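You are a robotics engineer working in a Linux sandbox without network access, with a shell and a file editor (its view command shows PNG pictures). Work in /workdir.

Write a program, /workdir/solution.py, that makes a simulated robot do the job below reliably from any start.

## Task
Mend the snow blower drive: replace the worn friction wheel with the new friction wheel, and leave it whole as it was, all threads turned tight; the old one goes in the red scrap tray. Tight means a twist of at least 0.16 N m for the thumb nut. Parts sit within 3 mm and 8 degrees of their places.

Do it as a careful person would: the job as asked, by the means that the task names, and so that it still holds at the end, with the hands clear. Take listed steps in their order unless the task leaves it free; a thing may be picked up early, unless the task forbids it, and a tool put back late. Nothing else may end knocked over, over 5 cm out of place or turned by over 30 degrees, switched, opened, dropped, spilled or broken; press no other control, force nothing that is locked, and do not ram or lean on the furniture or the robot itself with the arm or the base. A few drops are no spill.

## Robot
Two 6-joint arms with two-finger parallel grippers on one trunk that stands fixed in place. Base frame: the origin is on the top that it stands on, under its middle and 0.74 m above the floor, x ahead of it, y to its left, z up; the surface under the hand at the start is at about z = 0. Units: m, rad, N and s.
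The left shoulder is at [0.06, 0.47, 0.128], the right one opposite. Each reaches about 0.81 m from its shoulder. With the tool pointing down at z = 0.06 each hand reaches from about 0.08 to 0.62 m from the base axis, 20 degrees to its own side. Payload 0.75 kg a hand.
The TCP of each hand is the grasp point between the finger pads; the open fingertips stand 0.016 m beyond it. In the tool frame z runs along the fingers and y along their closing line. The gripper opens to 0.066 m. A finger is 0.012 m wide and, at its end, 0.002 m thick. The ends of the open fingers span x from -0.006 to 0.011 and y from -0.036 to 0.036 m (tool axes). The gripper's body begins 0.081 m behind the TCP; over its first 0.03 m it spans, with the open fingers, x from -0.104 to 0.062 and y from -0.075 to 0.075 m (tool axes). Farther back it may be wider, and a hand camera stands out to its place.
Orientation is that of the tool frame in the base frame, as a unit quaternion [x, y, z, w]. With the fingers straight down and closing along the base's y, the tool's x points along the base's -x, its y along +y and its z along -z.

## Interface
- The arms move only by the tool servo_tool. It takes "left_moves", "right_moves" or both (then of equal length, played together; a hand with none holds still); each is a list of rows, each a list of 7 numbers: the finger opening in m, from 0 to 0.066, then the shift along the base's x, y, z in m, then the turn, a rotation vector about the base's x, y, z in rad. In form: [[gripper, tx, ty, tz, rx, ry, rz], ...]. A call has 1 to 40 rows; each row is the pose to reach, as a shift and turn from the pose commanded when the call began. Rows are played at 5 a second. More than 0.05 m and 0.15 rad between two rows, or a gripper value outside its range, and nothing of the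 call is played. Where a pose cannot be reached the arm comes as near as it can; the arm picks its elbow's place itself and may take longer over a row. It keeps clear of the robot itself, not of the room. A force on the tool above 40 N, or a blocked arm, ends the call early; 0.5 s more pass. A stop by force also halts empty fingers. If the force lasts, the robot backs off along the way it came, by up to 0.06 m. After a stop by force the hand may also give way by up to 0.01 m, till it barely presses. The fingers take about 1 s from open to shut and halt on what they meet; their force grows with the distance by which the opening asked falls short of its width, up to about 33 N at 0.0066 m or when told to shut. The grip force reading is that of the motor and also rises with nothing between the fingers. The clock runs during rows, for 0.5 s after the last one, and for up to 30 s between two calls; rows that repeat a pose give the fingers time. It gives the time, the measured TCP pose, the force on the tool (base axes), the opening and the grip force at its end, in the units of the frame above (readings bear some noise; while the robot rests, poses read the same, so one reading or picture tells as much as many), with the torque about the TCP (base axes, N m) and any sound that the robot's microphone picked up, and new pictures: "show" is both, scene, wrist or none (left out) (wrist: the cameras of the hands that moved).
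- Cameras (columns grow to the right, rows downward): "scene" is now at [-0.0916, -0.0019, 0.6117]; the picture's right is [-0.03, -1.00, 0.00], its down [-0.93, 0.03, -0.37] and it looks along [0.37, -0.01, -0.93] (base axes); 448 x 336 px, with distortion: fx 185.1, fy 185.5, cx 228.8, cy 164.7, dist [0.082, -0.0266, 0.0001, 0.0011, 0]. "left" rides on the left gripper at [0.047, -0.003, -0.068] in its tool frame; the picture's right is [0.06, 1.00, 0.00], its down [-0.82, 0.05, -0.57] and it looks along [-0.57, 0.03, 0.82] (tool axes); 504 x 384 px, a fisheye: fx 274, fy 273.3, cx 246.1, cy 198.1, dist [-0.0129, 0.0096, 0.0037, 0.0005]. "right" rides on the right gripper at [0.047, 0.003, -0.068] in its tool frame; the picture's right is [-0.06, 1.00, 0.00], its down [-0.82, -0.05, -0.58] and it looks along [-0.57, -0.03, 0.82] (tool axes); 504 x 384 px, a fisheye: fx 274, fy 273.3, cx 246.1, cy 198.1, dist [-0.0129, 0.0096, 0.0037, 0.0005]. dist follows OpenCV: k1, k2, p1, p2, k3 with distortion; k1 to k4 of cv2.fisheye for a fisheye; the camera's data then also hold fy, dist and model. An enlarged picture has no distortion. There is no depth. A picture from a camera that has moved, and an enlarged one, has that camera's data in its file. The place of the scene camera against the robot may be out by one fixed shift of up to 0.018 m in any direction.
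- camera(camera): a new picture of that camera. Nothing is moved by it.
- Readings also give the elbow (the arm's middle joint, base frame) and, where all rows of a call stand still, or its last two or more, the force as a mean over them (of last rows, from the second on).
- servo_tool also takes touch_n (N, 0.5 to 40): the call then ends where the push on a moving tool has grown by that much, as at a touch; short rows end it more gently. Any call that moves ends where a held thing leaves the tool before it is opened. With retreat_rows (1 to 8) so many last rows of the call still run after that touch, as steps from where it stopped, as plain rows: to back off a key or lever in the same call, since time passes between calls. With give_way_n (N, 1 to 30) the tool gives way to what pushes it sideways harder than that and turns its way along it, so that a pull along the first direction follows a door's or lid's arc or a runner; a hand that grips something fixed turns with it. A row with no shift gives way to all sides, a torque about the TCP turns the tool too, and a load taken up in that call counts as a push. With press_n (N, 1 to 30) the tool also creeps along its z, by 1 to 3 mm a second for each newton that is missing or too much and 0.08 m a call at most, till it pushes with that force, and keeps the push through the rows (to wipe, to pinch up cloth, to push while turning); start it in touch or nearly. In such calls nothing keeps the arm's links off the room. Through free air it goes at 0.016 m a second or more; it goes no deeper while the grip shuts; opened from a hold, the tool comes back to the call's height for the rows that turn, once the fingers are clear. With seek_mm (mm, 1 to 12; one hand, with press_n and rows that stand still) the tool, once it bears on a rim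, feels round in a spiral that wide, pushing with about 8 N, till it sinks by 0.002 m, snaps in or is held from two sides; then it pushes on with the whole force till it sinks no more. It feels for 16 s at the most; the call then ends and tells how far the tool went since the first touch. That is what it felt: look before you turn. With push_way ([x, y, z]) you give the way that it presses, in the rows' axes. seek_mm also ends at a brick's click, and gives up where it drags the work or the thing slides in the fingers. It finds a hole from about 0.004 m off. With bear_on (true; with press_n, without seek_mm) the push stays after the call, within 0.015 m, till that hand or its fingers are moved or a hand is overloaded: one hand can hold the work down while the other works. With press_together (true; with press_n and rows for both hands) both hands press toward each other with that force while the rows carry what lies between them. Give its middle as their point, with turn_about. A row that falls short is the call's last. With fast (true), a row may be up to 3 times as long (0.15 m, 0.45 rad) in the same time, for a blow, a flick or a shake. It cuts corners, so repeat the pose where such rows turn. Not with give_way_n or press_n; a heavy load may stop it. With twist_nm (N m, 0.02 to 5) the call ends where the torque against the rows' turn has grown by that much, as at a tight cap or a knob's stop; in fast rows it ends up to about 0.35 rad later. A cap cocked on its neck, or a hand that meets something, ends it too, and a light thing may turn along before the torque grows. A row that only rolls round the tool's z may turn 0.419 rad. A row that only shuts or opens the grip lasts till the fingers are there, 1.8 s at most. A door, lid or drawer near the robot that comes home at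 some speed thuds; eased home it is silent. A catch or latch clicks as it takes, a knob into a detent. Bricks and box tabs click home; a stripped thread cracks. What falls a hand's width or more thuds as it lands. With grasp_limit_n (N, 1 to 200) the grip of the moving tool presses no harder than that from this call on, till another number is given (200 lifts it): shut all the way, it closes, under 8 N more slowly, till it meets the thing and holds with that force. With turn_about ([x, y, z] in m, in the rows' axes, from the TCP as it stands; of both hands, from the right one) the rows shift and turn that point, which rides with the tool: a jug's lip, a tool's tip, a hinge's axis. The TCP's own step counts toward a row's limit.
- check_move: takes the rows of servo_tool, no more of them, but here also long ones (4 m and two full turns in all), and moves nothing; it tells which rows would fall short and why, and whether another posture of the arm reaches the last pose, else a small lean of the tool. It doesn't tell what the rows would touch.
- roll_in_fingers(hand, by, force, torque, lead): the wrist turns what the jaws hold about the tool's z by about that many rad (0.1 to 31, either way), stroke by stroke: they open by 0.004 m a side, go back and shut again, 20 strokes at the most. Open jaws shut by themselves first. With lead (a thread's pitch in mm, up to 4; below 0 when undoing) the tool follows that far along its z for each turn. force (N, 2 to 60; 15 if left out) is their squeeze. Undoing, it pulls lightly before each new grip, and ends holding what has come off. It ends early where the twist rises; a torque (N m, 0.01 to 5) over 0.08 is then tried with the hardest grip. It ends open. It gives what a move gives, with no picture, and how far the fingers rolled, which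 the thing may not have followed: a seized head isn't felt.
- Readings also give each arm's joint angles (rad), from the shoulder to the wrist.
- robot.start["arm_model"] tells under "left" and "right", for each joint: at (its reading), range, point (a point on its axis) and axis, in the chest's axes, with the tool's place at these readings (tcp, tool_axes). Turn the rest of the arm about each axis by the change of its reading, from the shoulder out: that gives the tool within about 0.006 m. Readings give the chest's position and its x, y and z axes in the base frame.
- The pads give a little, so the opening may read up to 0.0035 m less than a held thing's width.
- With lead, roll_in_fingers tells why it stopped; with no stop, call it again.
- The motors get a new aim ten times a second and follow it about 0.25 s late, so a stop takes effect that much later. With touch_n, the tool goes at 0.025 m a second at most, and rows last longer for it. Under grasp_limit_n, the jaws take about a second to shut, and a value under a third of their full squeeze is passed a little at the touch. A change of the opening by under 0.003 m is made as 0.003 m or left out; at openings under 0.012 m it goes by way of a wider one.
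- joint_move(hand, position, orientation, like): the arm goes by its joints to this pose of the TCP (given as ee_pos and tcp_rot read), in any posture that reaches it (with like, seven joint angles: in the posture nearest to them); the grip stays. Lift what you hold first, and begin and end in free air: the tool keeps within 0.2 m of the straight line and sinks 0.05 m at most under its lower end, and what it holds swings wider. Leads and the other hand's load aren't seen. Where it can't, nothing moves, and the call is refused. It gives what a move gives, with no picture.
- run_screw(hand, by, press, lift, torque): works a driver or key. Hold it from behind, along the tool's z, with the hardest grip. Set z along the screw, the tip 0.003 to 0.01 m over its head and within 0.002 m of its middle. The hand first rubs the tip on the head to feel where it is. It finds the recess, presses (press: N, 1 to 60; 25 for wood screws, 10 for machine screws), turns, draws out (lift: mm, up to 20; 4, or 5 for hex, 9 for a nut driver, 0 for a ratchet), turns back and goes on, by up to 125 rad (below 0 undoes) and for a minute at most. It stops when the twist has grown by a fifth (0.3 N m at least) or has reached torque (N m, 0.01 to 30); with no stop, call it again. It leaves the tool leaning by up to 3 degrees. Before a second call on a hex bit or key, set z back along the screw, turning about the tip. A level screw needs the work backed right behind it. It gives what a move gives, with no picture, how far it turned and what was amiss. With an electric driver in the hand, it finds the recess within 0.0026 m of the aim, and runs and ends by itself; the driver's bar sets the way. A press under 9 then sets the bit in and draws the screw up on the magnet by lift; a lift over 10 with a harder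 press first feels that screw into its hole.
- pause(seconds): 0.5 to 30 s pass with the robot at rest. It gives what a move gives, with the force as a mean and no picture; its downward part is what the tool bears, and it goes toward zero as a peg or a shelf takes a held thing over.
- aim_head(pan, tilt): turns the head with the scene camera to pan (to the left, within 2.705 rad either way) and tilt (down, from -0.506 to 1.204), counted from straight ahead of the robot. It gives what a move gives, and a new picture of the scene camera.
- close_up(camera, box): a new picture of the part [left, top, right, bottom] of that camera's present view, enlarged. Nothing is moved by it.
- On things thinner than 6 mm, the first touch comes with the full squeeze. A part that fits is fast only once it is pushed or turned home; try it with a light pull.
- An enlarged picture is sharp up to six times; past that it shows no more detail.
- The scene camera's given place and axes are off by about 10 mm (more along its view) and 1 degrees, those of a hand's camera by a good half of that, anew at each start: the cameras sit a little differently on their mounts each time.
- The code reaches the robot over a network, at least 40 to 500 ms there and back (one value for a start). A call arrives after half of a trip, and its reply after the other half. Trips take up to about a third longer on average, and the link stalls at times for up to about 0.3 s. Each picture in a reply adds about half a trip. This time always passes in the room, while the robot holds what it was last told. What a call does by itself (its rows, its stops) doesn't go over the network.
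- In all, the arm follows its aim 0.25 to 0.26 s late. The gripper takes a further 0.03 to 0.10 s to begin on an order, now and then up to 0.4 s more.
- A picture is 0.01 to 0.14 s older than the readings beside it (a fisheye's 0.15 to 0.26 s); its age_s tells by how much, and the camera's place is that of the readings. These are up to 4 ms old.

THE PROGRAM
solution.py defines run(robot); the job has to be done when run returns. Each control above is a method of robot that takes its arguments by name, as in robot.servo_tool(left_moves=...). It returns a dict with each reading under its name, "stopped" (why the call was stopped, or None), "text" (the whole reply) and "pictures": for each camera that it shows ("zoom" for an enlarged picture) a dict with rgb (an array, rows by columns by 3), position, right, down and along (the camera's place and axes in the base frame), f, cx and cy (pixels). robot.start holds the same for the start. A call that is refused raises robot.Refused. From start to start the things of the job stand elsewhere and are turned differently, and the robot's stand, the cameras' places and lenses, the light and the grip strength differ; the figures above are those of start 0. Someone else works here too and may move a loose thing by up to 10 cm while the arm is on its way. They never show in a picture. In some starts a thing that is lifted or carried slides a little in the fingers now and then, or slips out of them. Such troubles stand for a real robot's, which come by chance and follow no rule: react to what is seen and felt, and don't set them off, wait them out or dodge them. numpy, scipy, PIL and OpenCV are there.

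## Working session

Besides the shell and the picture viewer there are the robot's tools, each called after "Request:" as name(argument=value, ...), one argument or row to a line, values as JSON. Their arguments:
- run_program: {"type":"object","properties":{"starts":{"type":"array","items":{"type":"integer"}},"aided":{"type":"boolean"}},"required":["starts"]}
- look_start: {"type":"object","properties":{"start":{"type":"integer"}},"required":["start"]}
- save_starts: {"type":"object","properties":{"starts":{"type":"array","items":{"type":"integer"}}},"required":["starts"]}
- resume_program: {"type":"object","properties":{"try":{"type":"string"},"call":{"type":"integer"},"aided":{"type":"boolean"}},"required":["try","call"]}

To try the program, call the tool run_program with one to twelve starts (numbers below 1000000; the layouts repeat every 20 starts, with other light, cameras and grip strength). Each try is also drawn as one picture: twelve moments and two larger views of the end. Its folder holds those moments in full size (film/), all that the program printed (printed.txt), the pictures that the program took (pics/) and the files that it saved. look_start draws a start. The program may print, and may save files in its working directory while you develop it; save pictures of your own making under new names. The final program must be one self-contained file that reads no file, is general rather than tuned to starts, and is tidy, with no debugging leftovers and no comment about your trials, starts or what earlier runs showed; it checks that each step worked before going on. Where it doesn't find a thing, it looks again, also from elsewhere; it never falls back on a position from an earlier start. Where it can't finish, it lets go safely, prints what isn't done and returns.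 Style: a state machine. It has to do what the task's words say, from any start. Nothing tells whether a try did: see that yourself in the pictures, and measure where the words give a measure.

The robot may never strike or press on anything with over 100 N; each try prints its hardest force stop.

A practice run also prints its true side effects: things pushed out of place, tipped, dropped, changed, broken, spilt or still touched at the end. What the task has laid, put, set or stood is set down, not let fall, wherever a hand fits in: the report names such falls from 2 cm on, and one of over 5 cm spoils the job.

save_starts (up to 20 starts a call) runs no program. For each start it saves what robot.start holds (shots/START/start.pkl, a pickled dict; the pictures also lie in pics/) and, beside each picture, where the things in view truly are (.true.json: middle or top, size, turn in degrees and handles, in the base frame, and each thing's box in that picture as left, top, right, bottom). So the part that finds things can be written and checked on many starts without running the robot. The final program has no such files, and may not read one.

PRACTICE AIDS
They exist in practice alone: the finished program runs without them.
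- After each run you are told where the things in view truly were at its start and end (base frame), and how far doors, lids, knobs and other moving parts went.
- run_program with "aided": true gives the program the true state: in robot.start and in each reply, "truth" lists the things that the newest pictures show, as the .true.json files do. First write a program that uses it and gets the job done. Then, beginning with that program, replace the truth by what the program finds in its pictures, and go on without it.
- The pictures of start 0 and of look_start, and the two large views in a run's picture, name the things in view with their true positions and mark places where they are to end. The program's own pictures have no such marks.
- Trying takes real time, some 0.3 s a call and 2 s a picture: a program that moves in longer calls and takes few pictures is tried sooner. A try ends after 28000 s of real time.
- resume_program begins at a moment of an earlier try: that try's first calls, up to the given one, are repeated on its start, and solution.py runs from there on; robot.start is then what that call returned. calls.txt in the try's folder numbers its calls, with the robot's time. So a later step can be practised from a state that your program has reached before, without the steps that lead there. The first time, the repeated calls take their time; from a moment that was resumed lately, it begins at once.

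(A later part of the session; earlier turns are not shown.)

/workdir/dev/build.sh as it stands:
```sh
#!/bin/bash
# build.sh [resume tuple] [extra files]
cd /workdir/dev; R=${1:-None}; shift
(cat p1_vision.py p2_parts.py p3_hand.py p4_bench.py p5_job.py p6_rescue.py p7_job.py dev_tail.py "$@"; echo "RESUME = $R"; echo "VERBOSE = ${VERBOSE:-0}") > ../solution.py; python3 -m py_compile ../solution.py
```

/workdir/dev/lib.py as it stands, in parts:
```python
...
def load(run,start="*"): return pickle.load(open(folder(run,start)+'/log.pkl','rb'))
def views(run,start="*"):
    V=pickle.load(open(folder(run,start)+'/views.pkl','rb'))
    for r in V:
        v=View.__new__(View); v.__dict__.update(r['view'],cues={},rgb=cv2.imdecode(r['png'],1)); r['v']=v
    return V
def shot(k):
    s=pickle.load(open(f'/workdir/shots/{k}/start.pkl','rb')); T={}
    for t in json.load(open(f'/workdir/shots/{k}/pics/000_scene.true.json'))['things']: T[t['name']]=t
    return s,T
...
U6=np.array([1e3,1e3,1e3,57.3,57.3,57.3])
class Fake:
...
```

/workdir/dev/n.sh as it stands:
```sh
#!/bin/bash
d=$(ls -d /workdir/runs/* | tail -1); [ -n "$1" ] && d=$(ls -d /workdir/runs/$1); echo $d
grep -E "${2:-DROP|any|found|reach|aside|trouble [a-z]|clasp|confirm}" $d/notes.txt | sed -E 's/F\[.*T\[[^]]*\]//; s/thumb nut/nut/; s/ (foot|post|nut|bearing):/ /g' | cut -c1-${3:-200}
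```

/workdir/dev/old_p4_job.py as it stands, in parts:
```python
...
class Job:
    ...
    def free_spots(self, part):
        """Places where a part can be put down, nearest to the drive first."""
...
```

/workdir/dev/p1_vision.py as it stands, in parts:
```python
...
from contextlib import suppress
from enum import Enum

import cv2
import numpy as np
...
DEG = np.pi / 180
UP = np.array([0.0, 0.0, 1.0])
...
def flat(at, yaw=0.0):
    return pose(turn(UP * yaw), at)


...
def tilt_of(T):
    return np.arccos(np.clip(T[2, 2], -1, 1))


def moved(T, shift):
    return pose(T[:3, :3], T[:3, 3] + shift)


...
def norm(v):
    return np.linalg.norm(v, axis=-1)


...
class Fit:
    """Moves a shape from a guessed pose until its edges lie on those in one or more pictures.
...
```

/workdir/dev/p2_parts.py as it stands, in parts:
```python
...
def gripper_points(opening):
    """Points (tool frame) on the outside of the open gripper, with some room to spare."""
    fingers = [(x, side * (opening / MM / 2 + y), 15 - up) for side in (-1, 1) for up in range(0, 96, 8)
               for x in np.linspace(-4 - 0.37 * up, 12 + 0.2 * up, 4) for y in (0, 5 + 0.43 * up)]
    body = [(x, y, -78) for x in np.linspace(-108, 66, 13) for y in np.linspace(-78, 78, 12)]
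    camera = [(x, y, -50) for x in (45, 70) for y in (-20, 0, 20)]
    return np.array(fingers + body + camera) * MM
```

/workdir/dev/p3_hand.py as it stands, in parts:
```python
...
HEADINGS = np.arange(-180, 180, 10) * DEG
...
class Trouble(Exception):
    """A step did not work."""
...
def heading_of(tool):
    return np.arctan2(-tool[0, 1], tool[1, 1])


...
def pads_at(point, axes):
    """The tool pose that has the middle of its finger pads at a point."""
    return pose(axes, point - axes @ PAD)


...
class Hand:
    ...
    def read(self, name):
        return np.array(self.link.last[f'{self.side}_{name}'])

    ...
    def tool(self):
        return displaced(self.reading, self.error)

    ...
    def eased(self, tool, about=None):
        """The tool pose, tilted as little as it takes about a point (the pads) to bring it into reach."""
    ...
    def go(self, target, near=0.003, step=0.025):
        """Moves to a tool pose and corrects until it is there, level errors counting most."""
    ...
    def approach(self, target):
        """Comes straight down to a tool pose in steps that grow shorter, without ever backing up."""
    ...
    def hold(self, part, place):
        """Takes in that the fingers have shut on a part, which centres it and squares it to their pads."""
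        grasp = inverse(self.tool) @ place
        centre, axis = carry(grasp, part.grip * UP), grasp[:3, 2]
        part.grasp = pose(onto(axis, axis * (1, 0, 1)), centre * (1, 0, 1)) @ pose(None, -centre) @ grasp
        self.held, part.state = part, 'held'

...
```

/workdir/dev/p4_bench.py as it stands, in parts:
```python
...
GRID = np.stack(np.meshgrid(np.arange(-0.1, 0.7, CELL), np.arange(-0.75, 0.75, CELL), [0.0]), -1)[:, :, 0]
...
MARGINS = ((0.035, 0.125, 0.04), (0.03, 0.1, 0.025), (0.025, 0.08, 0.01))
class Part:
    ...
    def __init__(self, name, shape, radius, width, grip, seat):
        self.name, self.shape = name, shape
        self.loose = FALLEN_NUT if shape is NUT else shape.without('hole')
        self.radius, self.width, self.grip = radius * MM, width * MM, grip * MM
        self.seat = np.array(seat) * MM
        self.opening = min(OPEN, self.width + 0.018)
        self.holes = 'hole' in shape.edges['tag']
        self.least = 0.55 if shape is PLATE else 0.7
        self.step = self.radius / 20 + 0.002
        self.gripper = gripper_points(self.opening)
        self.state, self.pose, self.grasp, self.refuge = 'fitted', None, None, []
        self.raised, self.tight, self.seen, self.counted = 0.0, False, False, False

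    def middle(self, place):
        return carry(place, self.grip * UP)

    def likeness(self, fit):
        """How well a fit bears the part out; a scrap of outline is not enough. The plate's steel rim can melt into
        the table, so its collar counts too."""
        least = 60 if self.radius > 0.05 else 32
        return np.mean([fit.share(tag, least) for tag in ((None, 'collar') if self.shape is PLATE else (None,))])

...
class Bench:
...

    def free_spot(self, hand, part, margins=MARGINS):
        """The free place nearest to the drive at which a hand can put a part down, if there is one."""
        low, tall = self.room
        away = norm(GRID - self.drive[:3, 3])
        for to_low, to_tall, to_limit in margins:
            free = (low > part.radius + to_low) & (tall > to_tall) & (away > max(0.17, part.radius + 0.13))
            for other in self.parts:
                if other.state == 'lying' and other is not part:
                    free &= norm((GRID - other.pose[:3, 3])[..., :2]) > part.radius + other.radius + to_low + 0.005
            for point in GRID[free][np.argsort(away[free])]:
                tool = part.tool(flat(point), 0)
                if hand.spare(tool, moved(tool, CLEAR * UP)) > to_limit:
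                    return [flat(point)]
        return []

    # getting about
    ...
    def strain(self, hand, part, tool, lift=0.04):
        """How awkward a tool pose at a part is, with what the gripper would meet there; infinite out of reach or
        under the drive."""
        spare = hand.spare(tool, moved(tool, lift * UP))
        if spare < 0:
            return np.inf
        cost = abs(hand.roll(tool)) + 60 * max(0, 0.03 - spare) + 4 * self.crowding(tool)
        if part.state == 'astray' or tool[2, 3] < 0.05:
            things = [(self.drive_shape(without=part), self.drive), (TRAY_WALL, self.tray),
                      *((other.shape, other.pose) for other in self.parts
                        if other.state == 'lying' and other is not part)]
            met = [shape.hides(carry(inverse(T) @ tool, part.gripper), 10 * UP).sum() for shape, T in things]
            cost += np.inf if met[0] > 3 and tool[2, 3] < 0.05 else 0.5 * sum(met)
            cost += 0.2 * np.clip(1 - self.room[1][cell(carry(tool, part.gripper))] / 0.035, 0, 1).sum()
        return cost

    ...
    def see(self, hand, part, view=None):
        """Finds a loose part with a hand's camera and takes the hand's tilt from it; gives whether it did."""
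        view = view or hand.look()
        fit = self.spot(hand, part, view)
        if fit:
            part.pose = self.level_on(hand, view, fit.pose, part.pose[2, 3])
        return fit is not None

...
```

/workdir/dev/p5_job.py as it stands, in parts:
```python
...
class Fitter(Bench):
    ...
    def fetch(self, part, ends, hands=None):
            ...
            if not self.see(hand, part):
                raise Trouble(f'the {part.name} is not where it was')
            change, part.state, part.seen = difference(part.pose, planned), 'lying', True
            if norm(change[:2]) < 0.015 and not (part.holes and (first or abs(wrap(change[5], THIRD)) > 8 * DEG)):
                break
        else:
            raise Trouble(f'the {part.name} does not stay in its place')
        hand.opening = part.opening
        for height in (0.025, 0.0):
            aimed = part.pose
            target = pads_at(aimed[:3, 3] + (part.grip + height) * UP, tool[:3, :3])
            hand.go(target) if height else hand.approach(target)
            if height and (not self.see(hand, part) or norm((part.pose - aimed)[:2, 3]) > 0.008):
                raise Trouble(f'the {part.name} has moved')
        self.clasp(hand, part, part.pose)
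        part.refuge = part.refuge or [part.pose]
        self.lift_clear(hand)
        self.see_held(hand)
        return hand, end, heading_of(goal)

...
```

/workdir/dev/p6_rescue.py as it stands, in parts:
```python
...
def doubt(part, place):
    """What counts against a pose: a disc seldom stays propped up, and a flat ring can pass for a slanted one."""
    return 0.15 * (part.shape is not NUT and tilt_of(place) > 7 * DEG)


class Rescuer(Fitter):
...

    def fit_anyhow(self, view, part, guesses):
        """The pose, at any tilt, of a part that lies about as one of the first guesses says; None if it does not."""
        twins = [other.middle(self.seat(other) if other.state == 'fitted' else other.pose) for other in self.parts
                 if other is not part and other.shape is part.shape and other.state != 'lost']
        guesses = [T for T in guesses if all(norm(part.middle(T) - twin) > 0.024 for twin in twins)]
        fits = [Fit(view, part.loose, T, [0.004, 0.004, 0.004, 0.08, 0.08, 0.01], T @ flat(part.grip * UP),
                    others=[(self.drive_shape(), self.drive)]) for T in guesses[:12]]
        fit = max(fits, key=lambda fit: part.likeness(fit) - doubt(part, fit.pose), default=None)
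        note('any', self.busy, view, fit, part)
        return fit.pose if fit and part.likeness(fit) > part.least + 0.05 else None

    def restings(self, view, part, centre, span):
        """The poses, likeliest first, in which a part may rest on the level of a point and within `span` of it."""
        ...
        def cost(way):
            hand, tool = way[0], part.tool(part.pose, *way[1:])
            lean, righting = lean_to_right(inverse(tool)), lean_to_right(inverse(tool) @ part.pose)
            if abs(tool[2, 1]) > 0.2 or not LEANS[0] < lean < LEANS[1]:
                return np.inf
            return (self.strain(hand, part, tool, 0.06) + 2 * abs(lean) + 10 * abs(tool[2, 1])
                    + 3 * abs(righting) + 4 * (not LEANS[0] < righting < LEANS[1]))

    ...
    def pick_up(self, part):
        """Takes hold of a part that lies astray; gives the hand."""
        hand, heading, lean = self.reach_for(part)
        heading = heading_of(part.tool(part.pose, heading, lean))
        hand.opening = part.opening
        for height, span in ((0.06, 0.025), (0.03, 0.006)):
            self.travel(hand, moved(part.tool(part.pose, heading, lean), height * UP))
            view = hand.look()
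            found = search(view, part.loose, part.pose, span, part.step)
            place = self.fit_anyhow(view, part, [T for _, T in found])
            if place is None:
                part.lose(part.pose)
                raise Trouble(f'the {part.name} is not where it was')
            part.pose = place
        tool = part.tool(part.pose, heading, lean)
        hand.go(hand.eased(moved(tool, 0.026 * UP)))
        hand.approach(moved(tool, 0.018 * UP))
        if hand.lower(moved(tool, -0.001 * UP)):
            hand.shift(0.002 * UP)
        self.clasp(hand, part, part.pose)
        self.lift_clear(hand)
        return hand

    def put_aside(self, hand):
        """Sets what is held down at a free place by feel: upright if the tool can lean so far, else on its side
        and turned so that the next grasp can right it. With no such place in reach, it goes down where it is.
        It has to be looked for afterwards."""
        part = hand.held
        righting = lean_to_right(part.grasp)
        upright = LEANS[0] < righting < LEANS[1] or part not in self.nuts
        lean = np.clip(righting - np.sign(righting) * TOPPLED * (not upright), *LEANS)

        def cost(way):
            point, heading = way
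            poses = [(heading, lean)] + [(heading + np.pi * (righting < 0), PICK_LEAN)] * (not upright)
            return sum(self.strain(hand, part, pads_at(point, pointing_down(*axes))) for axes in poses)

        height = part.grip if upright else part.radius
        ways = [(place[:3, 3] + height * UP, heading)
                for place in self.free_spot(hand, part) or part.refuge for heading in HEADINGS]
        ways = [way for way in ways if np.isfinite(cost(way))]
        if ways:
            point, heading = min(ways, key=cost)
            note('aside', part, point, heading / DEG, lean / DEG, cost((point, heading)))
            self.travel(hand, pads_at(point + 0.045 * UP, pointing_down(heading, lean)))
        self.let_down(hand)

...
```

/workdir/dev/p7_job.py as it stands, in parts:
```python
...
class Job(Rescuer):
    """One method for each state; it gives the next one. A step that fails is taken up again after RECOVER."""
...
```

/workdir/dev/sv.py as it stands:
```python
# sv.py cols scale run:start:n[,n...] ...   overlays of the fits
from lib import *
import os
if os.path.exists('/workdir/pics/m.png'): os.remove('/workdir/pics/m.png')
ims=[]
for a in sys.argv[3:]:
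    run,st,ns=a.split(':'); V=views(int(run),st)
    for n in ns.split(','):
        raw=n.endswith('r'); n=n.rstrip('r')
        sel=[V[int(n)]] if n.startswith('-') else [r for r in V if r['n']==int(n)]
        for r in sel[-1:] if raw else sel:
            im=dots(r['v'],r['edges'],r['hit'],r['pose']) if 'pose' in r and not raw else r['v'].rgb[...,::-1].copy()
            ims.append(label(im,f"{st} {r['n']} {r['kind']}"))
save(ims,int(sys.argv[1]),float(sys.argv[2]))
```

View /workdir/runs/051_start85/film.png

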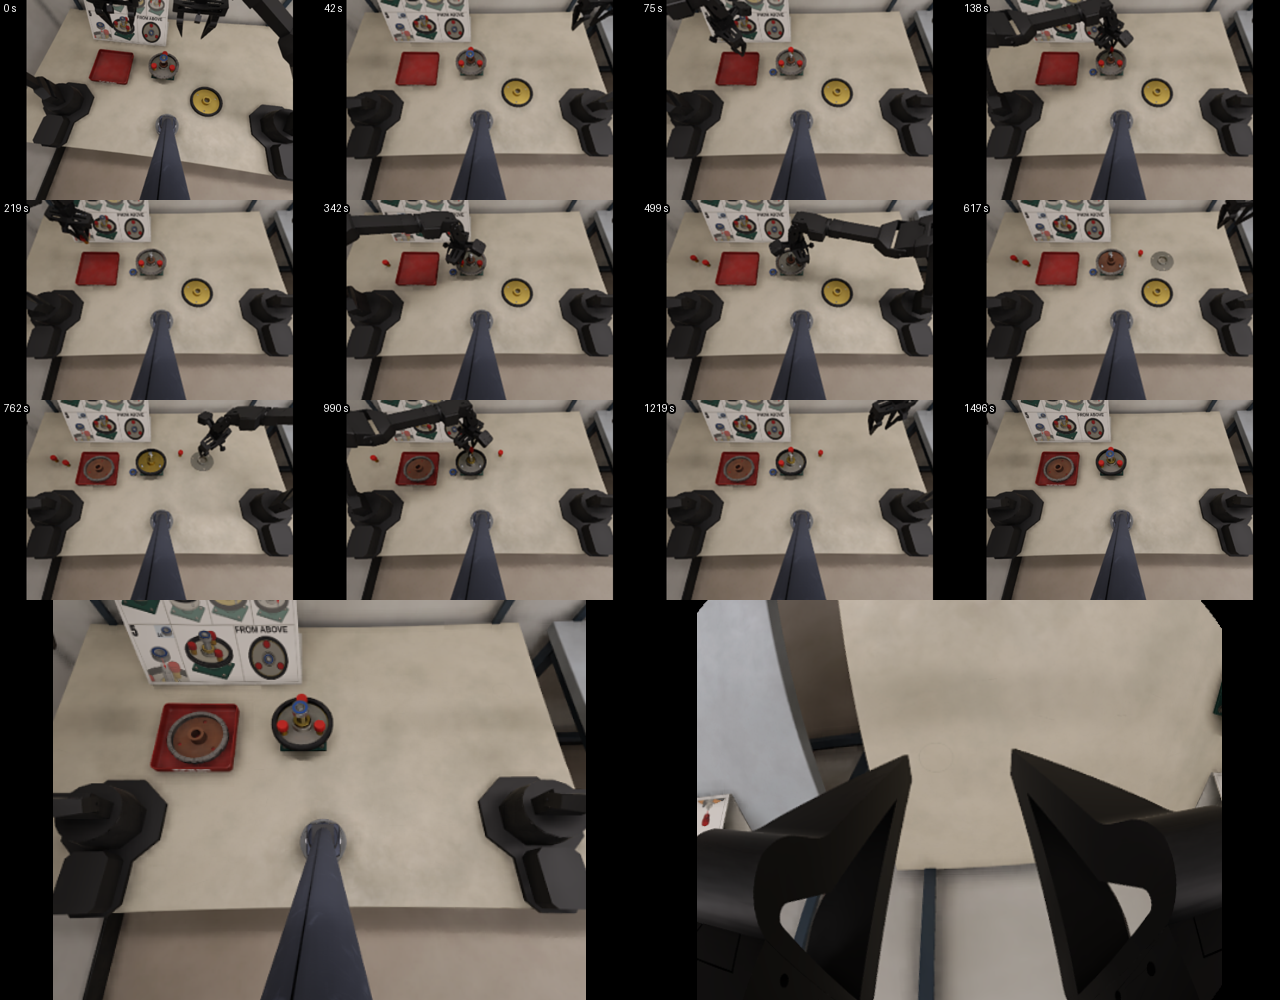

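```bash
cd /workdir/dev && cat > t24.py <<'E'
from lib import *
d,lo,hi=sys.argv[1],int(sys.argv[2]),int(sys.argv[3])
log=pickle.load(open(f'/workdir/runs/{d}/log.pkl','rb'))
for n in range(lo,hi):
    name,k,o=log[n]
    if name!='servo_tool': print(n,name); continue
    side='left' if 'left_moves' in k else 'right'; R=np.array(k[side+'_moves']); b=next(log[m][2] for m in range(n-1,-1,-1) if side+'_joint angles' in log[m][2])
    print(n,len(R),'w%.0f'%(R[-1,0]*1e3),np.round(R[-1,1:4]*1e3,1).tolist(),[x for x in k if 'moves' not in x],np.round(np.array(o[side+'_ee_pos'])*1e3,1).tolist(),np.round((np.array(o[side+'_joint angles'])-b[side+'_joint angles'])[[0,1,3,4,5]]*1e3).tolist(),o[side+'_wrist_force'],o[side+'_torque'],(o['stopped'] or '')[11:18])
print(o[side+'_joint angles'])
E
python3 t24.py 051_start78 503 512; python3 t24.py 051_start78 524 532; python3 sv.py 2 1 51:78:496,502
```

```text
503 5 w43 [3.2, 1.4, 1.0] [] [180.3, -210.7, 41.5] [-8.0, 0.0, 0.0, 0.0, -9.0] [0.3, 0.7, 0.4] [0.01, 0.03, 0.02] 
504 4 w43 [-1.7, 1.7, -2.5] [] [180.6, -209.6, 40.7] [0.0, 0.0, 0.0, 0.0, -7.0] [0.5, -0.3, 0.8] [-0.04, 0.03, 0.0] 
505 4 w43 [-0.8, -0.0, -2.5] [] [181.0, -209.3, 39.2] [0.0, 2.0, 3.0, 0.0, -8.0] [1.1, 0.7, 0.4] [-0.05, 0.05, 0.0] 
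506 4 w43 [-1.2, -0.3, -2.5] [] [179.2, -209.3, 36.2] [8.0, 5.0, 4.0, -5.0, -9.0] [0.6, -0.4, 1.2] [-0.04, 0.04, 0.02] 
507 6 w43 [2.2, -1.1, -19.2] ['touch_n'] [178.8, -210.4, 32.3] [-1.0, 9.0, 5.0, 2.0, -7.0] [0.3, -0.6, -0.9] [0.05, -0.04, 0.05] row 3 (
508 5 w43 [0.0, 0.0, -15.3] ['touch_n'] [179.2, -210.4, 31.1] [0.0, 1.0, 2.0, -2.0, -7.0] [-0.1, -0.3, -0.9] [0.08, 0.03, 0.02] row 3 (
509 5 w43 [0.0, 0.0, -14.1] ['touch_n'] [179.6, -210.5, 30.6] [-2.0, 0.0, 2.0, -2.0, -2.0] [1.0, 0.6, 0.5] [0.03, -0.02, 0.03] row 3 (
510 2 w43 [0.0, 0.0, 2.0] [] [178.7, -212.0, 31.6] [0.0, 0.0, 0.0, 2.0, 11.0] [0.6, 1.0, -1.0] [0.03, -0.02, 0.02] 
511 2 w0 [0.0, 0.0, 0.0] [] [178.7, -212.1, 31.6] [0.0, 0.0, 0.0, 0.0, 0.0] [0.4, 1.2, 0.0] [0.0, 0.02, 0.01] 
[1.152, 0.34, 0.0, 1.915, -0.019, 1.442, -0.106]
524 5 w43 [0.4, 2.2, 1.2] [] [181.0, -210.1, 41.7] [9.0, 1.0, 1.0, -12.0, -11.0] [0.8, -0.3, 0.2] [-0.01, 0.05, 0.01] 
525 4 w43 [-0.3, 0.7, -2.5] [] [180.4, -209.0, 41.2] [3.0, 0.0, 0.0, 0.0, -5.0] [0.0, -1.9, 0.2] [0.0, 0.06, 0.03] 
526 4 w43 [2.2, -1.3, -2.5] [] [181.3, -208.2, 39.5] [0.0, 2.0, 0.0, -2.0, -7.0] [-0.8, 0.3, 0.4] [0.0, 0.04, -0.01] 
527 4 w43 [-0.7, -1.3, -2.5] [] [181.0, -208.7, 36.8] [0.0, 4.0, 6.0, 0.0, -11.0] [1.2, 0.5, 1.5] [0.0, 0.01, 0.02] 
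528 6 w43 [-0.4, -0.8, -19.4] ['touch_n'] [180.3, -210.3, 31.0] [0.0, 8.0, 10.0, 0.0, -17.0] [-0.7, 0.6, 0.1] [0.02, -0.04, -0.01] row 4 (
529 5 w43 [0.0, 0.0, -13.6] ['touch_n'] [180.2, -211.1, 31.0] [-2.0, 2.0, 2.0, 0.0, 2.0] [0.3, -1.1, 0.1] [0.06, 0.03, 0.02] row 3 (
530 2 w43 [0.0, 0.0, 2.0] [] [180.1, -211.6, 31.3] [2.0, -2.0, 0.0, 0.0, 3.0] [1.3, 0.0, -0.1] [0.05, -0.01, 0.01] 
531 2 w0 [0.0, 0.0, 0.0] [] [180.0, -211.6, 31.3] [-2.0, 0.0, 0.0, 0.0, 0.0] [0.9, 0.7, -0.6] [0.0, 0.02, 0.04] 
[1.127, 0.34, 0.0, 1.913, 0.012, 1.438, 0.054]
```

View /workdir/pics/m.png

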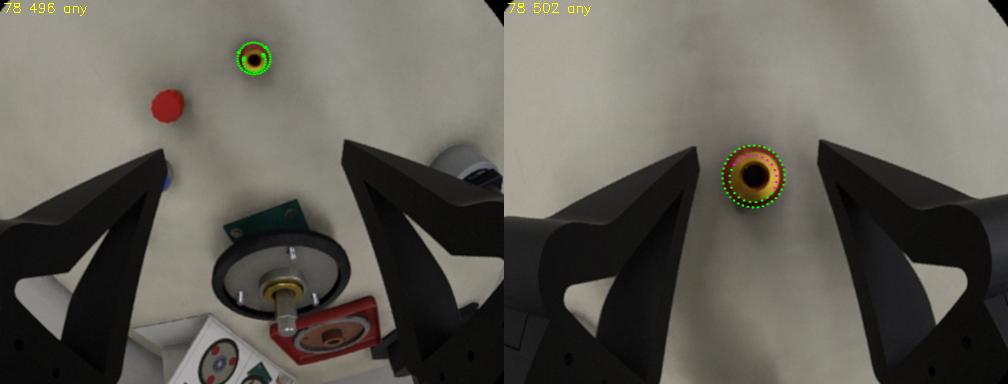

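```bash
cd /workdir/dev && python3 - <<'E'
def sub(f,a,b):
    s=open(f).read(); assert s.count(a)==1,(f,a,s.count(a)); open(f,'w').write(s.replace(a,b))
sub('p2_parts.py',"""    camera = [(x, y, -50)""","""    body += [(x, y, z) for x in (-112, 70) for y in np.linspace(-78, 78, 12) for z in (-90, -105, -120, -135)]
    camera = [(x, y, -50)""")
sub('p4_bench.py',"""`refuge` lists a place off the drive that has room for it.\"\"\"""","""`refuge` lists a place off the drive that has room for it,
    `missed` the headings at which the fingers have gone for it in vain.\"\"\"""")
sub('p4_bench.py',"self.state, self.pose, self.grasp, self.refuge = 'fitted', None, None, []","self.state, self.pose, self.grasp, self.refuge, self.missed = 'fitted', None, None, [], []")
sub('p4_bench.py',"""            cost += 0.2 * np.clip(""","""            cost += 2 * np.maximum(0, np.cos(heading_of(tool) - np.array(part.missed))).sum()
            cost += 0.2 * np.clip(""")
sub('p3_hand.py',"self.held, part.state = part, 'held'","self.held, part.state, part.missed = part, 'held', []")
sub('p5_job.py',"""            hand.go(target) if height else hand.approach(target)
            if height and (not self.see(hand, part) or norm((part.pose - aimed)[:2, 3]) > 0.008):
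                raise Trouble(f'the {part.name} has moved')
""","""XX""")
s=open('p5_job.py').read()
a=s.index("        for height in (0.025, 0.0):"); b=s.index("XX")+2
s=s[:a]+"""        aimed = part.pose
        hand.go(pads_at(part.middle(aimed) + 0.025 * UP, tool[:3, :3]))
        if not self.see(hand, part) or norm((part.pose - aimed)[:2, 3]) > 0.008:
            raise Trouble(f'the {part.name} has moved')
        part.missed.append(heading_of(tool))
        hand.approach(pads_at(part.middle(part.pose), tool[:3, :3]))
"""+s[b:]
open('p5_job.py','w').write(s)
sub('p6_rescue.py',"""        hand.go(hand.eased(moved(tool, 0.026 * UP)))
""","""        part.missed.append(heading)
        hand.go(hand.eased(moved(tool, 0.026 * UP)))
""")
E
sed -n '/def fetch/,/def take(/p' p5_job.py; ./build.sh "(51,78,494)"
```

```text
    def fetch(self, part, ends, hands=None):
        """Picks a part up from the table so that it can be brought to one of `ends(hand)`.
        Gives the hand, the end and the tool's heading there."""
        for _ in range(6):
            planned = part.pose
            hand, end, tool, goal = self.plan(part, planned, ends, hands)
            above = moved(goal, UP * (CLEAR - end[2, 3]))
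            if part.holes and part.seen and end[2, 3] > 0.03 and not hand.knows(above):
                hand.opening = OPEN
                self.travel(hand, above)
                self.sight_drive(hand)
            first, hand.opening = not part.seen, OPEN
            part.lose(planned)
            self.travel(hand, moved(tool, 0.06 * UP))
            if not self.see(hand, part):
                raise Trouble(f'the {part.name} is not where it was')
            change, part.state, part.seen = difference(part.pose, planned), 'lying', True
            if norm(change[:2]) < 0.015 and not (part.holes and (first or abs(wrap(change[5], THIRD)) > 8 * DEG)):
                break
        else:
            raise Trouble(f'the {part.name} does not stay in its place')
        hand.opening = part.opening
        aimed = part.pose
        hand.go(pads_at(part.middle(aimed) + 0.025 * UP, tool[:3, :3]))
        if not self.see(hand, part) or norm((part.pose - aimed)[:2, 3]) > 0.008:
            raise Trouble(f'the {part.name} has moved')
        part.missed.append(heading_of(tool))
        hand.approach(pads_at(part.middle(part.pose), tool[:3, :3]))
        self.clasp(hand, part, part.pose)
        part.refuge = part.refuge or [part.pose]
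        self.lift_clear(hand)
        self.see_held(hand)
        return hand, end, heading_of(goal)

    def take(self, part, ends, hands=None):
```

Request:
resume_program(
  try="051_start78",
  call=494,
  aided=true,
)

```text
start 78: the program ran to its end; ended at 1248 s after 179 calls; force stops 0; side effects: none; picture: runs/052_start78/film.png
truly, at the start (base frame, m): new friction wheel middle [0.092, -0.259, 0.012], turned 146.0 degrees; clamp plate middle [0.24, 0.0, 0.061], turned -90.0 degrees; thumb nut middle [0.29, 0.0, 0.073], turned -90.0 degrees; thumb nut middle [0.215, 0.043, 0.073], turned -90.0 degrees; thumb nut middle [0.215, -0.043, 0.073], turned -90.0 degrees; ball bearing middle [0.24, 0.0, 0.111], turned -90.0 degrees; worn friction wheel middle [0.24, 0.0, 0.062], turned -90.0 degrees; scrap top [0.23, 0.27, 0.004], turned -90.0 degrees; leaflet middle [0.481, 0.314, 0.133], turned -88.0 degrees; red scrap tray middle [0.23, 0.27, 0.013], turned -90.0 degrees
truly, at the end (base frame, m): new friction wheel middle [0.24, -0.001, 0.062], turned 150.0 degrees; clamp plate middle [0.24, 0.0, 0.061], turned -89.0 degrees; thumb nut middle [0.189, -0.183, 0.017], turned 140.0 degrees; thumb nut middle [0.377, -0.101, 0.017], turned -27.0 degrees; thumb nut middle [0.256, -0.209, 0.017], turned -130.0 degrees; ball bearing middle [0.316, -0.153, 0.006], turned -110.0 degrees; worn friction wheel middle [0.228, 0.268, 0.016], turned -99.0 degrees; scrap top [0.23, 0.27, 0.004], turned -90.0 degrees; leaflet middle [0.481, 0.314, 0.133], turned -88.0 degrees; red scrap tray middle [0.23, 0.27, 0.013], turned -90.0 degrees
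While trying to screw the thumb nuts on tight: the thumb nut is not where it was.
    500 fetch<place_nut
While trying to pick up a fallen part: the thumb nut is not where it was.
    510 pick_up
While trying to pick up a fallen part: the thumb nut slipped out of the fingers.
    533 servo<sink<lower<let_down<put_aside
While trying to pick up a fallen part: the thumb nut is not where it was.
    543 pick_up
Not done: screw the thumb nuts on tight; put the bearing on; push the bearing home; check the whole.
494:RECOVER 495:SEARCH 497:RECOVER 498:SCREW_NUTS 500:RECOVER 502:SEARCH 504:RECOVER 505:RETRIEVE 510:RECOVER 511:SEARCH 515:RECOVER 516:RETRIEVE 533:RECOVER 534:SEARCH 537:RECOVER 538:RETRIEVE 543:RECOVER 544:SEARCH 547:RECOVER 548:RETRIEVE 568:RECOVER 570:SEARCH 572:RECOVER 573:RETRIEVE 593:RECOVER 595:SEARCH 597:RECOVER 598:RETRIEVE 617:RECOVER 619:SEARCH 621:RECOVER 622:RETRIEVE 642:RECOVER 644:SEARCH 646:RECOVER 647:RETRIEVE 663:RECOVER 665:SEARCH 667:RECOVER 668:RETRIEVE 668:GIVE_UP wall 84
```

```bash
cd /workdir/dev && ./n.sh 052_start78 "any|found|reach|aside|trouble [a-z]|clasp|release|see|lower" 200 | head -70
```

```text
/workdir/runs/052_start78
497 any r 1.00 1.00 x[0.5,0.7,-7.2,-1.7,0.5,0.0] n38 mid[173.0,-209.2,18.8] tilt2 dir74 [([0.178, -0.212, 0.017], 133.0, 180)]
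497 found nut lying [173.0,-209.2,18.8] tilt 2 raised 0.0 [([0.178, -0.212, 0.017], 133.0, 180)]
500 see r 0.58 0.58 0.93 x[1.7,-0.9,-6.2,0.0,-0.0,-0.0] at[174.4,-210.9,-6.2] yaw-0.0 [([0.178, -0.212, 0.017], 133.0, 180)]
500 trouble the nut is not where it was
504 any r 1.00 1.00 1.00 1.00 x[-0.7,-0.7,-2.6,-2.8,-1.2,-0.0] n84 mid[175.6,-208.6,8.6] tilt177 dir66 [([0.178, -0.212, 0.017], 133.0, 180)]
504 found nut astray [175.6,-208.6,8.6] tilt 177 raised 0.0 [([0.178, -0.212, 0.017], 133.0, 180)]
505 reach nut right hd 70 lean -15 cost 13.1
508 any r 0.81 0.48 1.00 x[0.4,0.1,-2.0,-1.2,0.1,-0.0] n59 mid[174.4,-209.3,10.7] tilt176 dir75 [([0.178, -0.212, 0.017], 133.0, 180)]
510 any r 0.72 0.25 0.74 1.00 x[-1.3,-0.1,0.4,0.3,-0.5,0.0] n80 mid[175.1,-210.0,10.2] tilt176 dir67 [([0.178, -0.212, 0.017], 133.0, 180)]
510 trouble the nut is not where it was
515 any r 1.00 1.00 1.00 1.00 x[-0.7,-0.8,-2.1,-1.6,-1.0,0.0] n83 mid[175.5,-208.5,8.1] tilt178 dir60 [([0.178, -0.212, 0.017], 133.0, 180)]
515 found nut astray [175.5,-208.5,8.1] tilt 178 raised 0.0 [([0.178, -0.212, 0.017], 133.0, 180)]
516 reach nut right hd 60 lean -15 cost 13.2
521 any r 0.77 0.28 1.00 x[0.1,0.2,-3.2,-2.2,-1.2,0.0] n56 mid[174.6,-209.1,11.3] tilt176 dir60 [([0.178, -0.212, 0.017], 133.0, 180)]
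523 any r 0.86 1.00 0.69 1.00 x[-0.0,0.1,-5.5,0.6,0.8,-0.0] n78 mid[173.8,-209.9,16.9] tilt176 dir67 [([0.178, -0.212, 0.017], 133.0, 180)]
530 lower [0.5,1.2] [0.7,1.0,-0.1,-0.1]   w43.7  
531 clasp nut [176.1,-206.2,24.1]  w25.5   [([0.177, -0.211, 0.016], 133.0, 180)]
533 trouble the nut slipped out of the fingers
537 any r 1.00 1.00 1.00 1.00 x[-0.6,-0.6,-1.7,-2.4,-1.1,0.0] n84 mid[178.1,-202.6,7.7] tilt177 dir65 [([0.18, -0.206, 0.017], 139.0, 180)]
537 found nut astray [178.1,-202.6,7.7] tilt 177 raised 0.0 [([0.18, -0.206, 0.017], 139.0, 180)]
538 reach nut right hd 70 lean -15 cost 13.1
541 any r 0.79 0.37 1.00 x[0.4,-0.6,-2.8,-1.2,-0.7,-0.0] n57 mid[176.9,-203.9,10.5] tilt176 dir63 [([0.18, -0.206, 0.017], 139.0, 180)]
543 any r 0.74 0.25 0.76 1.00 x[-0.9,0.3,-0.5,-0.6,0.2,0.0] n80 mid[177.2,-204.3,11.1] tilt176 dir69 [([0.18, -0.206, 0.017], 139.0, 180)]
543 trouble the nut is not where it was
547 any r 1.00 1.00 1.00 1.00 x[-0.9,-0.4,-1.9,-2.7,-1.5,0.0] n83 mid[178.3,-202.4,7.9] tilt177 dir61 [([0.18, -0.206, 0.017], 139.0, 180)]
547 found nut astray [178.3,-202.4,7.9] tilt 177 raised 0.0 [([0.18, -0.206, 0.017], 139.0, 180)]
548 reach nut right hd 60 lean -15 cost 13.1
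551 any r 0.79 0.33 1.00 x[0.3,-0.1,-3.2,-0.5,0.9,-0.0] n56 mid[177.2,-203.3,11.1] tilt177 dir79 [([0.18, -0.206, 0.017], 139.0, 180)]
553 any r 0.85 1.00 0.67 1.00 x[-0.8,-0.1,-5.1,0.2,-1.5,-0.0] n75 mid[177.3,-204.3,16.2] tilt176 dir54 [([0.18, -0.206, 0.017], 139.0, 180)]
561 lower [-0.1,0.1] [-0.1,1.0,-0.8,-0.3]   w43.7  
562 clasp nut [178.5,-201.9,22.2]  w25.5   [([0.18, -0.206, 0.016], 139.0, 180)]
564 lower [0.4,2.0] [37.8,1.1,-0.7,-0.1] u42.7  w25.5 row 14 (right hand): TOUCH 
565 lower [0.4,2.0] [37.7,1.1,-0.7,-0.1] u42.6  w25.5 row 2 (right hand): TOUCH 
567 release nut [180.0,-197.5,23.2]  w43.3   [([0.182, -0.201, 0.017], 139.0, 180)]
572 any r 1.00 1.00 1.00 1.00 x[-0.8,-0.5,-1.6,-2.3,-1.3,0.0] n83 mid[180.0,-197.3,7.6] tilt177 dir61 [([0.182, -0.201, 0.017], 139.0, 180)]
572 found nut astray [180.0,-197.3,7.6] tilt 177 raised 0.0 [([0.182, -0.201, 0.017], 139.0, 180)]
573 reach nut right hd 60 lean -15 cost 13.1
576 any r 0.80 0.45 1.00 x[0.2,0.0,-2.4,-1.3,-1.1,-0.0] n60 mid[179.1,-198.1,10.0] tilt176 dir57 [([0.182, -0.201, 0.017], 139.0, 180)]
578 any r 0.86 1.00 0.69 1.00 x[-1.0,-0.4,-6.5,0.6,-0.5,0.0] n79 mid[179.2,-199.5,16.5] tilt176 dir47 [([0.182, -0.201, 0.017], 139.0, 180)]
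586 lower [0.3,-0.4] [-0.8,0.5,-0.4,-0.2]   w42.9  
587 clasp nut [181.0,-196.1,22.3]  w25.5   [([0.183, -0.201, 0.016], 139.0, 180)]
589 lower [2.1,3.8] [37.3,1.5,-0.8,-0.1] u42.3  w25.5 row 13 (right hand): TOUCH 
590 lower [2.1,3.7] [37.3,1.5,-0.9,-0.1] u42.3  w25.5 row 3 (right hand): TOUCH 
592 release nut [183.4,-193.2,23.0]  w43.3   [([0.185, -0.197, 0.017], 139.0, 180)]
597 any r 1.00 1.00 1.00 1.00 x[-0.8,-0.6,-2.3,-2.7,-1.2,0.0] n83 mid[182.8,-194.0,8.3] tilt177 dir66 [([0.185, -0.197, 0.017], 139.0, 180)]
597 found nut astray [182.8,-194.0,8.3] tilt 177 raised 0.0 [([0.185, -0.197, 0.017], 139.0, 180)]
598 reach nut right hd 70 lean -15 cost 13.1
601 any r 0.81 0.42 1.00 x[0.1,-0.7,-2.5,-1.4,-0.2,0.0] n57 mid[182.0,-195.5,10.8] tilt176 dir71 [([0.185, -0.197, 0.017], 139.0, 180)]
605 any r 0.76 0.31 0.79 1.00 x[-0.3,0.2,0.7,-0.3,-0.0,0.0] n80 mid[181.7,-195.9,10.1] tilt175 dir71 [([0.185, -0.197, 0.017], 139.0, 180)]
610 lower [-0.1,1.6] [0.6,0.6,-0.1,0.3]   w42.9  
611 clasp nut [182.4,-191.9,17.4]  w25.5   [([0.184, -0.197, 0.016], 139.0, 180)]
613 lower [1.9,3.6] [32.6,1.5,-0.8,-0.2] u36.0  w25.5 row 13 (right hand): TOUCH 
614 lower [1.9,3.6] [32.6,1.6,-0.7,-0.2] u36.0  w25.5 row 3 (right hand): TOUCH 
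616 release nut [185.0,-187.6,18.1]  w43.3   [([0.187, -0.192, 0.017], 139.0, 180)]
621 any r 1.00 1.00 1.00 1.00 x[-0.1,-0.9,-2.6,-2.2,-0.7,-0.0] n83 mid[184.4,-189.1,8.6] tilt178 dir73 [([0.187, -0.192, 0.017], 139.0, 180)]
621 found nut astray [184.4,-189.1,8.6] tilt 178 raised 0.0 [([0.187, -0.192, 0.017], 139.0, 180)]
622 reach nut right hd 70 lean -15 cost 13.1
625 any r 0.84 0.50 1.00 x[0.2,-0.1,-2.4,-2.2,-0.7,-0.0] n56 mid[183.5,-189.9,11.0] tilt175 dir73 [([0.187, -0.192, 0.017], 139.0, 180)]
627 any r 0.83 1.00 0.63 1.00 x[-0.3,-0.2,-6.3,0.6,0.3,-0.0] n77 mid[183.0,-191.3,17.3] tilt176 dir73 [([0.187, -0.192, 0.017], 139.0, 180)]
635 lower [-0.0,0.2] [-0.4,0.5,-0.5,0.3]   w42.9  
636 clasp nut [183.8,-187.5,24.0]  w25.5   [([0.186, -0.192, 0.016], 139.0, 180)]
638 lower [0.9,1.7] [39.3,1.0,-0.4,0.0] u43.4  w25.5 row 13 (right hand): TOUCH 
639 lower [1.2,2.3] [39.1,1.2,-0.6,-0.0] u43.2  w25.5 row 3 (right hand): TOUCH 
641 release nut [184.2,-183.3,24.2]  w43.3   [([0.187, -0.188, 0.017], 139.0, 180)]
646 any r 1.00 1.00 1.00 1.00 x[-0.7,-0.7,-2.6,-2.6,-1.2,0.0] n83 mid[185.3,-184.6,8.6] tilt177 dir66 [([0.187, -0.188, 0.017], 139.0, 180)]
646 found nut astray [185.3,-184.6,8.6] tilt 177 raised 0.0 [([0.187, -0.188, 0.017], 139.0, 180)]
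647 reach nut right hd 70 lean -15 cost 13.1
650 any r 0.80 0.39 1.00 x[0.5,-0.1,-2.5,-1.8,-0.4,0.0] n56 mid[184.0,-185.5,11.1] tilt175 dir70 [([0.187, -0.188, 0.017], 139.0, 180)]
652 any r 0.75 0.35 0.76 1.00 x[-1.0,0.1,-2.4,-0.1,-0.3,0.0] n81 mid[184.4,-186.1,13.5] tilt175 dir67 [([0.187, -0.188, 0.017], 139.0, 180)]
```

```bash
cd /workdir/dev && sed -n 1,22p p1_vision.py && python3 - <<'E'
def sub(f,a,b):
    s=open(f).read(); assert s.count(a)==1,(f,a,s.count(a)); open(f,'w').write(s.replace(a,b))
sub('p4_bench.py','''    def free_spot(self, hand, part, margins=MARGINS):
        """The free place nearest to the drive at which a hand can put a part down, if there is one."""
''','''    def free_spots(self, hand, part, margins=MARGINS):
        """Yields the places at which a hand can put a part down: roomy ones first, from the drive outward."""
''')
sub('p4_bench.py','''                    return [flat(point)]
        return []
''','''                    yield flat(point)

    def free_spot(self, hand, part, margins=MARGINS):
        return list(islice(self.free_spots(hand, part, margins), 1))
''')
sub('p6_rescue.py','''        ways = [(place[:3, 3] + height * UP, heading)
                for place in self.free_spot(hand, part) or part.refuge for heading in HEADINGS]
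        ways = [way for way in ways if np.isfinite(cost(way))]
''','''        places = chain(islice(self.free_spots(hand, part), 0, None, 30), part.refuge)
        ways = ((place[:3, 3] + height * UP, heading) for place in places for heading in HEADINGS)
        ways = list(islice((way for way in ways if np.isfinite(cost(way))), 60))
''')
sub('p6_rescue.py','''    def fit_anyhow(self, view, part, guesses):
''','''    def fit_anyhow(self, view, part, guesses, margin=0.05):
''')
sub('p6_rescue.py',"part.likeness(fit) > part.least + 0.05","part.likeness(fit) > part.least + margin")
sub('p6_rescue.py',"[T for _, T in found])","[T for _, T in found], margin=-0.1)")
sub('p6_rescue.py',"part.likeness(fit) - doubt(part, fit.pose), default","part.likeness(fit) - doubt(part, fit.pose) - 5 * abs(fit.x[2]), default")
sub('p1_vision.py',"from enum import Enum\n","from enum import Enum\nfrom itertools import chain, islice\n")
E
awk 'length>120{print FILENAME": "FNR}' p[1-7]_*.py; ./build.sh "(51,78,494)"
```

```text
from collections import Counter
from contextlib import suppress
from enum import Enum

import cv2
import numpy as np
from scipy.spatial.transform import Rotation

MM = 1e-3
DEG = np.pi / 180
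UP = np.array([0.0, 0.0, 1.0])


# ---------------------------------------------------------------- rigid motions

def pose(rot=None, at=(0, 0, 0)):
    T = np.eye(4)
    if rot is not None:
        T[:3, :3] = rot
    T[:3, 3] = at
    return T
```

Request:
resume_program(
  try="051_start78",
  call=494,
  aided=true,
)

```text
start 78: the program ran to its end; ended at 1843 s after 441 calls; force stops 0; side effects: none; picture: runs/053_start78/film.png
truly, at the start (base frame, m): new friction wheel middle [0.092, -0.259, 0.012], turned 146.0 degrees; clamp plate middle [0.24, 0.0, 0.061], turned -90.0 degrees; thumb nut middle [0.29, 0.0, 0.073], turned -90.0 degrees; thumb nut middle [0.215, 0.043, 0.073], turned -90.0 degrees; thumb nut middle [0.215, -0.043, 0.073], turned -90.0 degrees; ball bearing middle [0.24, 0.0, 0.111], turned -90.0 degrees; worn friction wheel middle [0.24, 0.0, 0.062], turned -90.0 degrees; scrap top [0.23, 0.27, 0.004], turned -90.0 degrees; leaflet middle [0.481, 0.314, 0.133], turned -88.0 degrees; red scrap tray middle [0.23, 0.27, 0.013], turned -90.0 degrees
truly, at the end (base frame, m): new friction wheel middle [0.24, -0.001, 0.062], turned 150.0 degrees; clamp plate middle [0.24, 0.0, 0.061], turned -89.0 degrees; thumb nut middle [0.29, 0.0, 0.073], turned 125.0 degrees; thumb nut middle [0.215, 0.043, 0.073], turned -22.0 degrees; thumb nut middle [0.215, -0.043, 0.073], turned -113.0 degrees; ball bearing middle [0.24, 0.0, 0.111], turned -90.0 degrees; worn friction wheel middle [0.228, 0.268, 0.016], turned -99.0 degrees; scrap top [0.23, 0.27, 0.004], turned -90.0 degrees; leaflet middle [0.481, 0.314, 0.133], turned -88.0 degrees; red scrap tray middle [0.23, 0.27, 0.013], turned -90.0 degrees
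While trying to screw the thumb nuts on tight: the thumb nut is not where it was.
    500 fetch<place_nut
The new friction wheel is on, the drive is whole and tight, and the worn wheel is in the scrap tray.
494:RECOVER 495:SEARCH 497:RECOVER 498:SCREW_NUTS 500:RECOVER 502:SEARCH 504:RECOVER 505:RETRIEVE 528:RECOVER 530:SEARCH 533:RECOVER 534:RETRIEVE 561:RECOVER 563:SEARCH 566:RECOVER 567:SCREW_NUTS 601:SCREW_NUTS 666:SCREW_NUTS 699:SCREW_NUTS 777:SCREW_NUTS 812:SCREW_NUTS 873:SCREW_NUTS 873:FIT_BEARING 908:PUSH_BEARIN 926:INSPECT wall 266
```

```bash
cd /workdir/dev && cat lib.py && ./n.sh 053_start78 "^(49|5[0-6])[0-9]? (any|found|reach|aside|trouble [a-z]|clasp|release)" 200; cat > t25.py <<'E'
from lib import *
V=views(53,'78'); r=[r for r in V if r['n']==497][0]; v=r['v']
j=Job(Fake(shot(0)[0])); j.drive=r['drive']; j.room=(np.ones(GRID.shape[:2]),)*2
for q,(s,ra) in zip(j.parts,r['states']): q.state='scrapped' if s!='fitted' else s
part=j.nuts[0]
G=j.restings(v,part,np.array([0.175,-0.21,0]),0.03)
for T in G[:14]:
    f=Fit(v,part.loose,T,[0.004,0.004,0.004,0.08,0.08,0.01],T@flat(part.grip*UP))
    print(round(tilt_of(T)/DEG),round(part.likeness(f),2),(f.edges['rank']==0).sum(),np.round(f.x*U6,1))
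E
python3 t25.py
```

```text
import sys,pickle,json,glob,time; sys.path.insert(0,'/workdir'); sys.path.insert(0,'/workdir/dev')
from mos import mosaic
def note(*a): pass
for _f in ('p1_vision.py','p2_parts.py','p3_hand.py','p4_bench.py','p5_job.py','p6_rescue.py','p7_job.py'): exec(compile(open('/workdir/dev/'+_f).read(),_f,'exec'))
np.set_printoptions(precision=4,suppress=True,linewidth=170)
def folder(run,start="*"): return glob.glob(f'/workdir/runs/{run:03d}_start{start}')[0]
def load(run,start="*"): return pickle.load(open(folder(run,start)+'/log.pkl','rb'))
def views(run,start="*"):
    V=pickle.load(open(folder(run,start)+'/views.pkl','rb'))
    for r in V:
        v=View.__new__(View); v.__dict__.update(r['view'],cues={},rgb=cv2.imdecode(r['png'],1)); r['v']=v
    return V
def shot(k):
    s=pickle.load(open(f'/workdir/shots/{k}/start.pkl','rb')); T={}
    for t in json.load(open(f'/workdir/shots/{k}/pics/000_scene.true.json'))['things']: T[t['name']]=t
    return s,T
def dots(view,e,hit,T,im=None):
    im=view.rgb[...,::-1].copy() if im is None else im
    for u,h in zip(view.project(carry(T,e['at'])),hit): cv2.circle(im,tuple(np.round(np.clip(u,-999,999)*16).astype(int)),10,(0,255,0) if h else (255,0,255),-1,cv2.LINE_AA,4)
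    return im
def draw(view,fit=None,shape=None,T=None,im=None):
    if fit is not None: return dots(view,fit.edges,fit.hit,fit.pose,im)
    e=seen_edges(view,shape,T); return dots(view,e,np.ones(len(e),bool),T,im)
def label(im,t): cv2.putText(im,str(t),(3,12),0,0.45,(0,255,255),1); return im
def save(ims,cols,scale=1): cv2.imwrite('/workdir/pics/m.png',mosaic(ims,cols,scale))
U6=np.array([1e3,1e3,1e3,57.3,57.3,57.3])
class Fake:
    Refused=Exception
    def __init__(s,st): s.start=st
_J=[]
def shape_of(r):
    if not _J: _J.append(Job(Fake(shot(0)[0])))
    j=_J[0]
    for q,(s,ra) in zip(j.parts,r['states']): q.state,q.raised=s,ra
    if r['kind'] in('drive','meet'): return j.drive_shape()
    if r['kind']=='tray': return TRAY
    s=j.parts[r['part']].shape
    return s.without('hole') if r['kind']=='see' else s
/workdir/runs/053_start78
497 any r 1.00 1.00 1.00 x[1.0,1.5,-8.5,4.7,-0.9,-0.0] n52 mid[173.1,-208.9,17.5] tilt5 dir-101 [([0.178, -0.212, 0.017], 133.0, 180)]
497 found nut lying [173.1,-208.9,17.5] tilt 5 raised 0.0 [([0.178, -0.212, 0.017], 133.0, 180)]
500 trouble the nut is not where it was
504 any r 1.00 1.00 1.00 1.00 x[-0.6,-0.8,-2.3,-2.5,-1.3,-0.0] n84 mid[175.5,-208.5,8.3] tilt177 dir63 [([0.178, -0.212, 0.017], 133.0, 180)]
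504 found nut astray [175.5,-208.5,8.3] tilt 177 raised 0.0 [([0.178, -0.212, 0.017], 133.0, 180)]
505 reach nut right hd 70 lean -15 cost 13.1
508 any r 0.79 0.40 1.00 x[0.1,-0.3,-1.9,-1.4,-0.4,-0.0] n58 mid[174.7,-209.6,10.2] tilt176 dir67 [([0.178, -0.212, 0.017], 133.0, 180)]
510 any r 0.77 0.31 0.80 1.00 x[-0.4,0.3,-0.3,-0.2,0.4,-0.0] n77 mid[174.5,-209.9,10.6] tilt176 dir73 [([0.178, -0.212, 0.017], 133.0, 180)]
516 clasp nut [174.7,-207.3,17.1]  w25.5   [([0.177, -0.211, 0.017], 132.0, 180)]
517 aside nut [420.0,-160.0,14.0] hd 80 lean 52 cost 1.9
527 release nut [421.6,-164.0,21.8]  w43.3   [([0.406, -0.185, 0.012], -180.0, 78)]
533 any r 1.00 1.00 1.00 1.00 x[-0.2,-0.6,1.4,7.4,-4.2,0.0] n70 mid[404.7,-171.3,14.4] tilt72 dir92 [([0.405, -0.185, 0.012], -180.0, 78)]
533 found nut astray [404.7,-171.3,14.4] tilt 72 raised 0.0 [([0.405, -0.185, 0.012], -180.0, 78)]
534 reach nut right hd 90 lean -30 cost 4.1
538 any r 1.00 0.92 1.00 1.00 x[0.3,0.3,1.2,1.0,3.7,-0.0] n68 mid[403.6,-173.4,14.5] tilt76 dir91 [([0.405, -0.185, 0.012], -180.0, 78)]
542 any r 0.96 0.92 1.00 0.92 x[-0.6,-0.5,1.1,0.8,0.3,0.0] n68 mid[403.5,-173.1,15.3] tilt76 dir91 [([0.405, -0.185, 0.012], -180.0, 78)]
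549 clasp nut [403.0,-167.1,22.4]  w25.5   [([0.405, -0.186, 0.012], -179.0, 78)]
551 aside nut [430.0,-140.0,26.0] hd 70 lean 47 cost 0.7
560 release nut [427.8,-145.3,37.5]  w43.3   [([0.427, -0.137, 0.017], 152.0, 0)]
566 any r 0.97 0.58 1.00 1.00 x[0.8,0.9,-3.2,-2.9,2.3,0.0] n61 mid[428.4,-132.2,22.8] tilt4 dir51 [([0.427, -0.137, 0.017], 152.0, 0)]
566 found nut lying [428.4,-132.2,22.8] tilt 4 raised 0.0 [([0.427, -0.137, 0.017], 152.0, 0)]
180 0.9 93 [-1.1 -0.4 -2.9  0.7  0.1 -0. ]
0 1.0 52 [ 1.   1.5 -8.5  4.7 -0.9 -0. ]
76 0.38 72 [-0.9 -0.2  1.2  0.4  1.   0. ]
76 0.39 72 [ 0.2 -0.2  2.6  0.4  0.7 -0. ]
76 0.38 71 [-1.3 -0.2  0.8 -0.   1.  -0. ]
76 0.41 71 [-0.2  0.2  3.1  0.2  0.1  0. ]
76 0.34 68 [ 0.4  0.3  4.  -1.3  0.1  0. ]
76 0.32 69 [ 0.1 -0.6  3.  -0.1 -1.5  0. ]
76 0.42 71 [ 0.1 -0.   2.3  0.7 -0.1 -0. ]
76 0.41 71 [ 0.   0.5  2.8  0.  -0.8 -0. ]
76 0.27 70 [ 1.5  0.3 -1.1  0.8 -0.9  0. ]
76 0.3 71 [ 1.5  0.1 -1.2  0.5 -0.2  0. ]
76 0.26 70 [ 1.8 -0.7 -1.2  1.  -1.7  0. ]
76 0.27 71 [ 2.2  0.9 -0.2 -0.4 -1.9  0. ]
```

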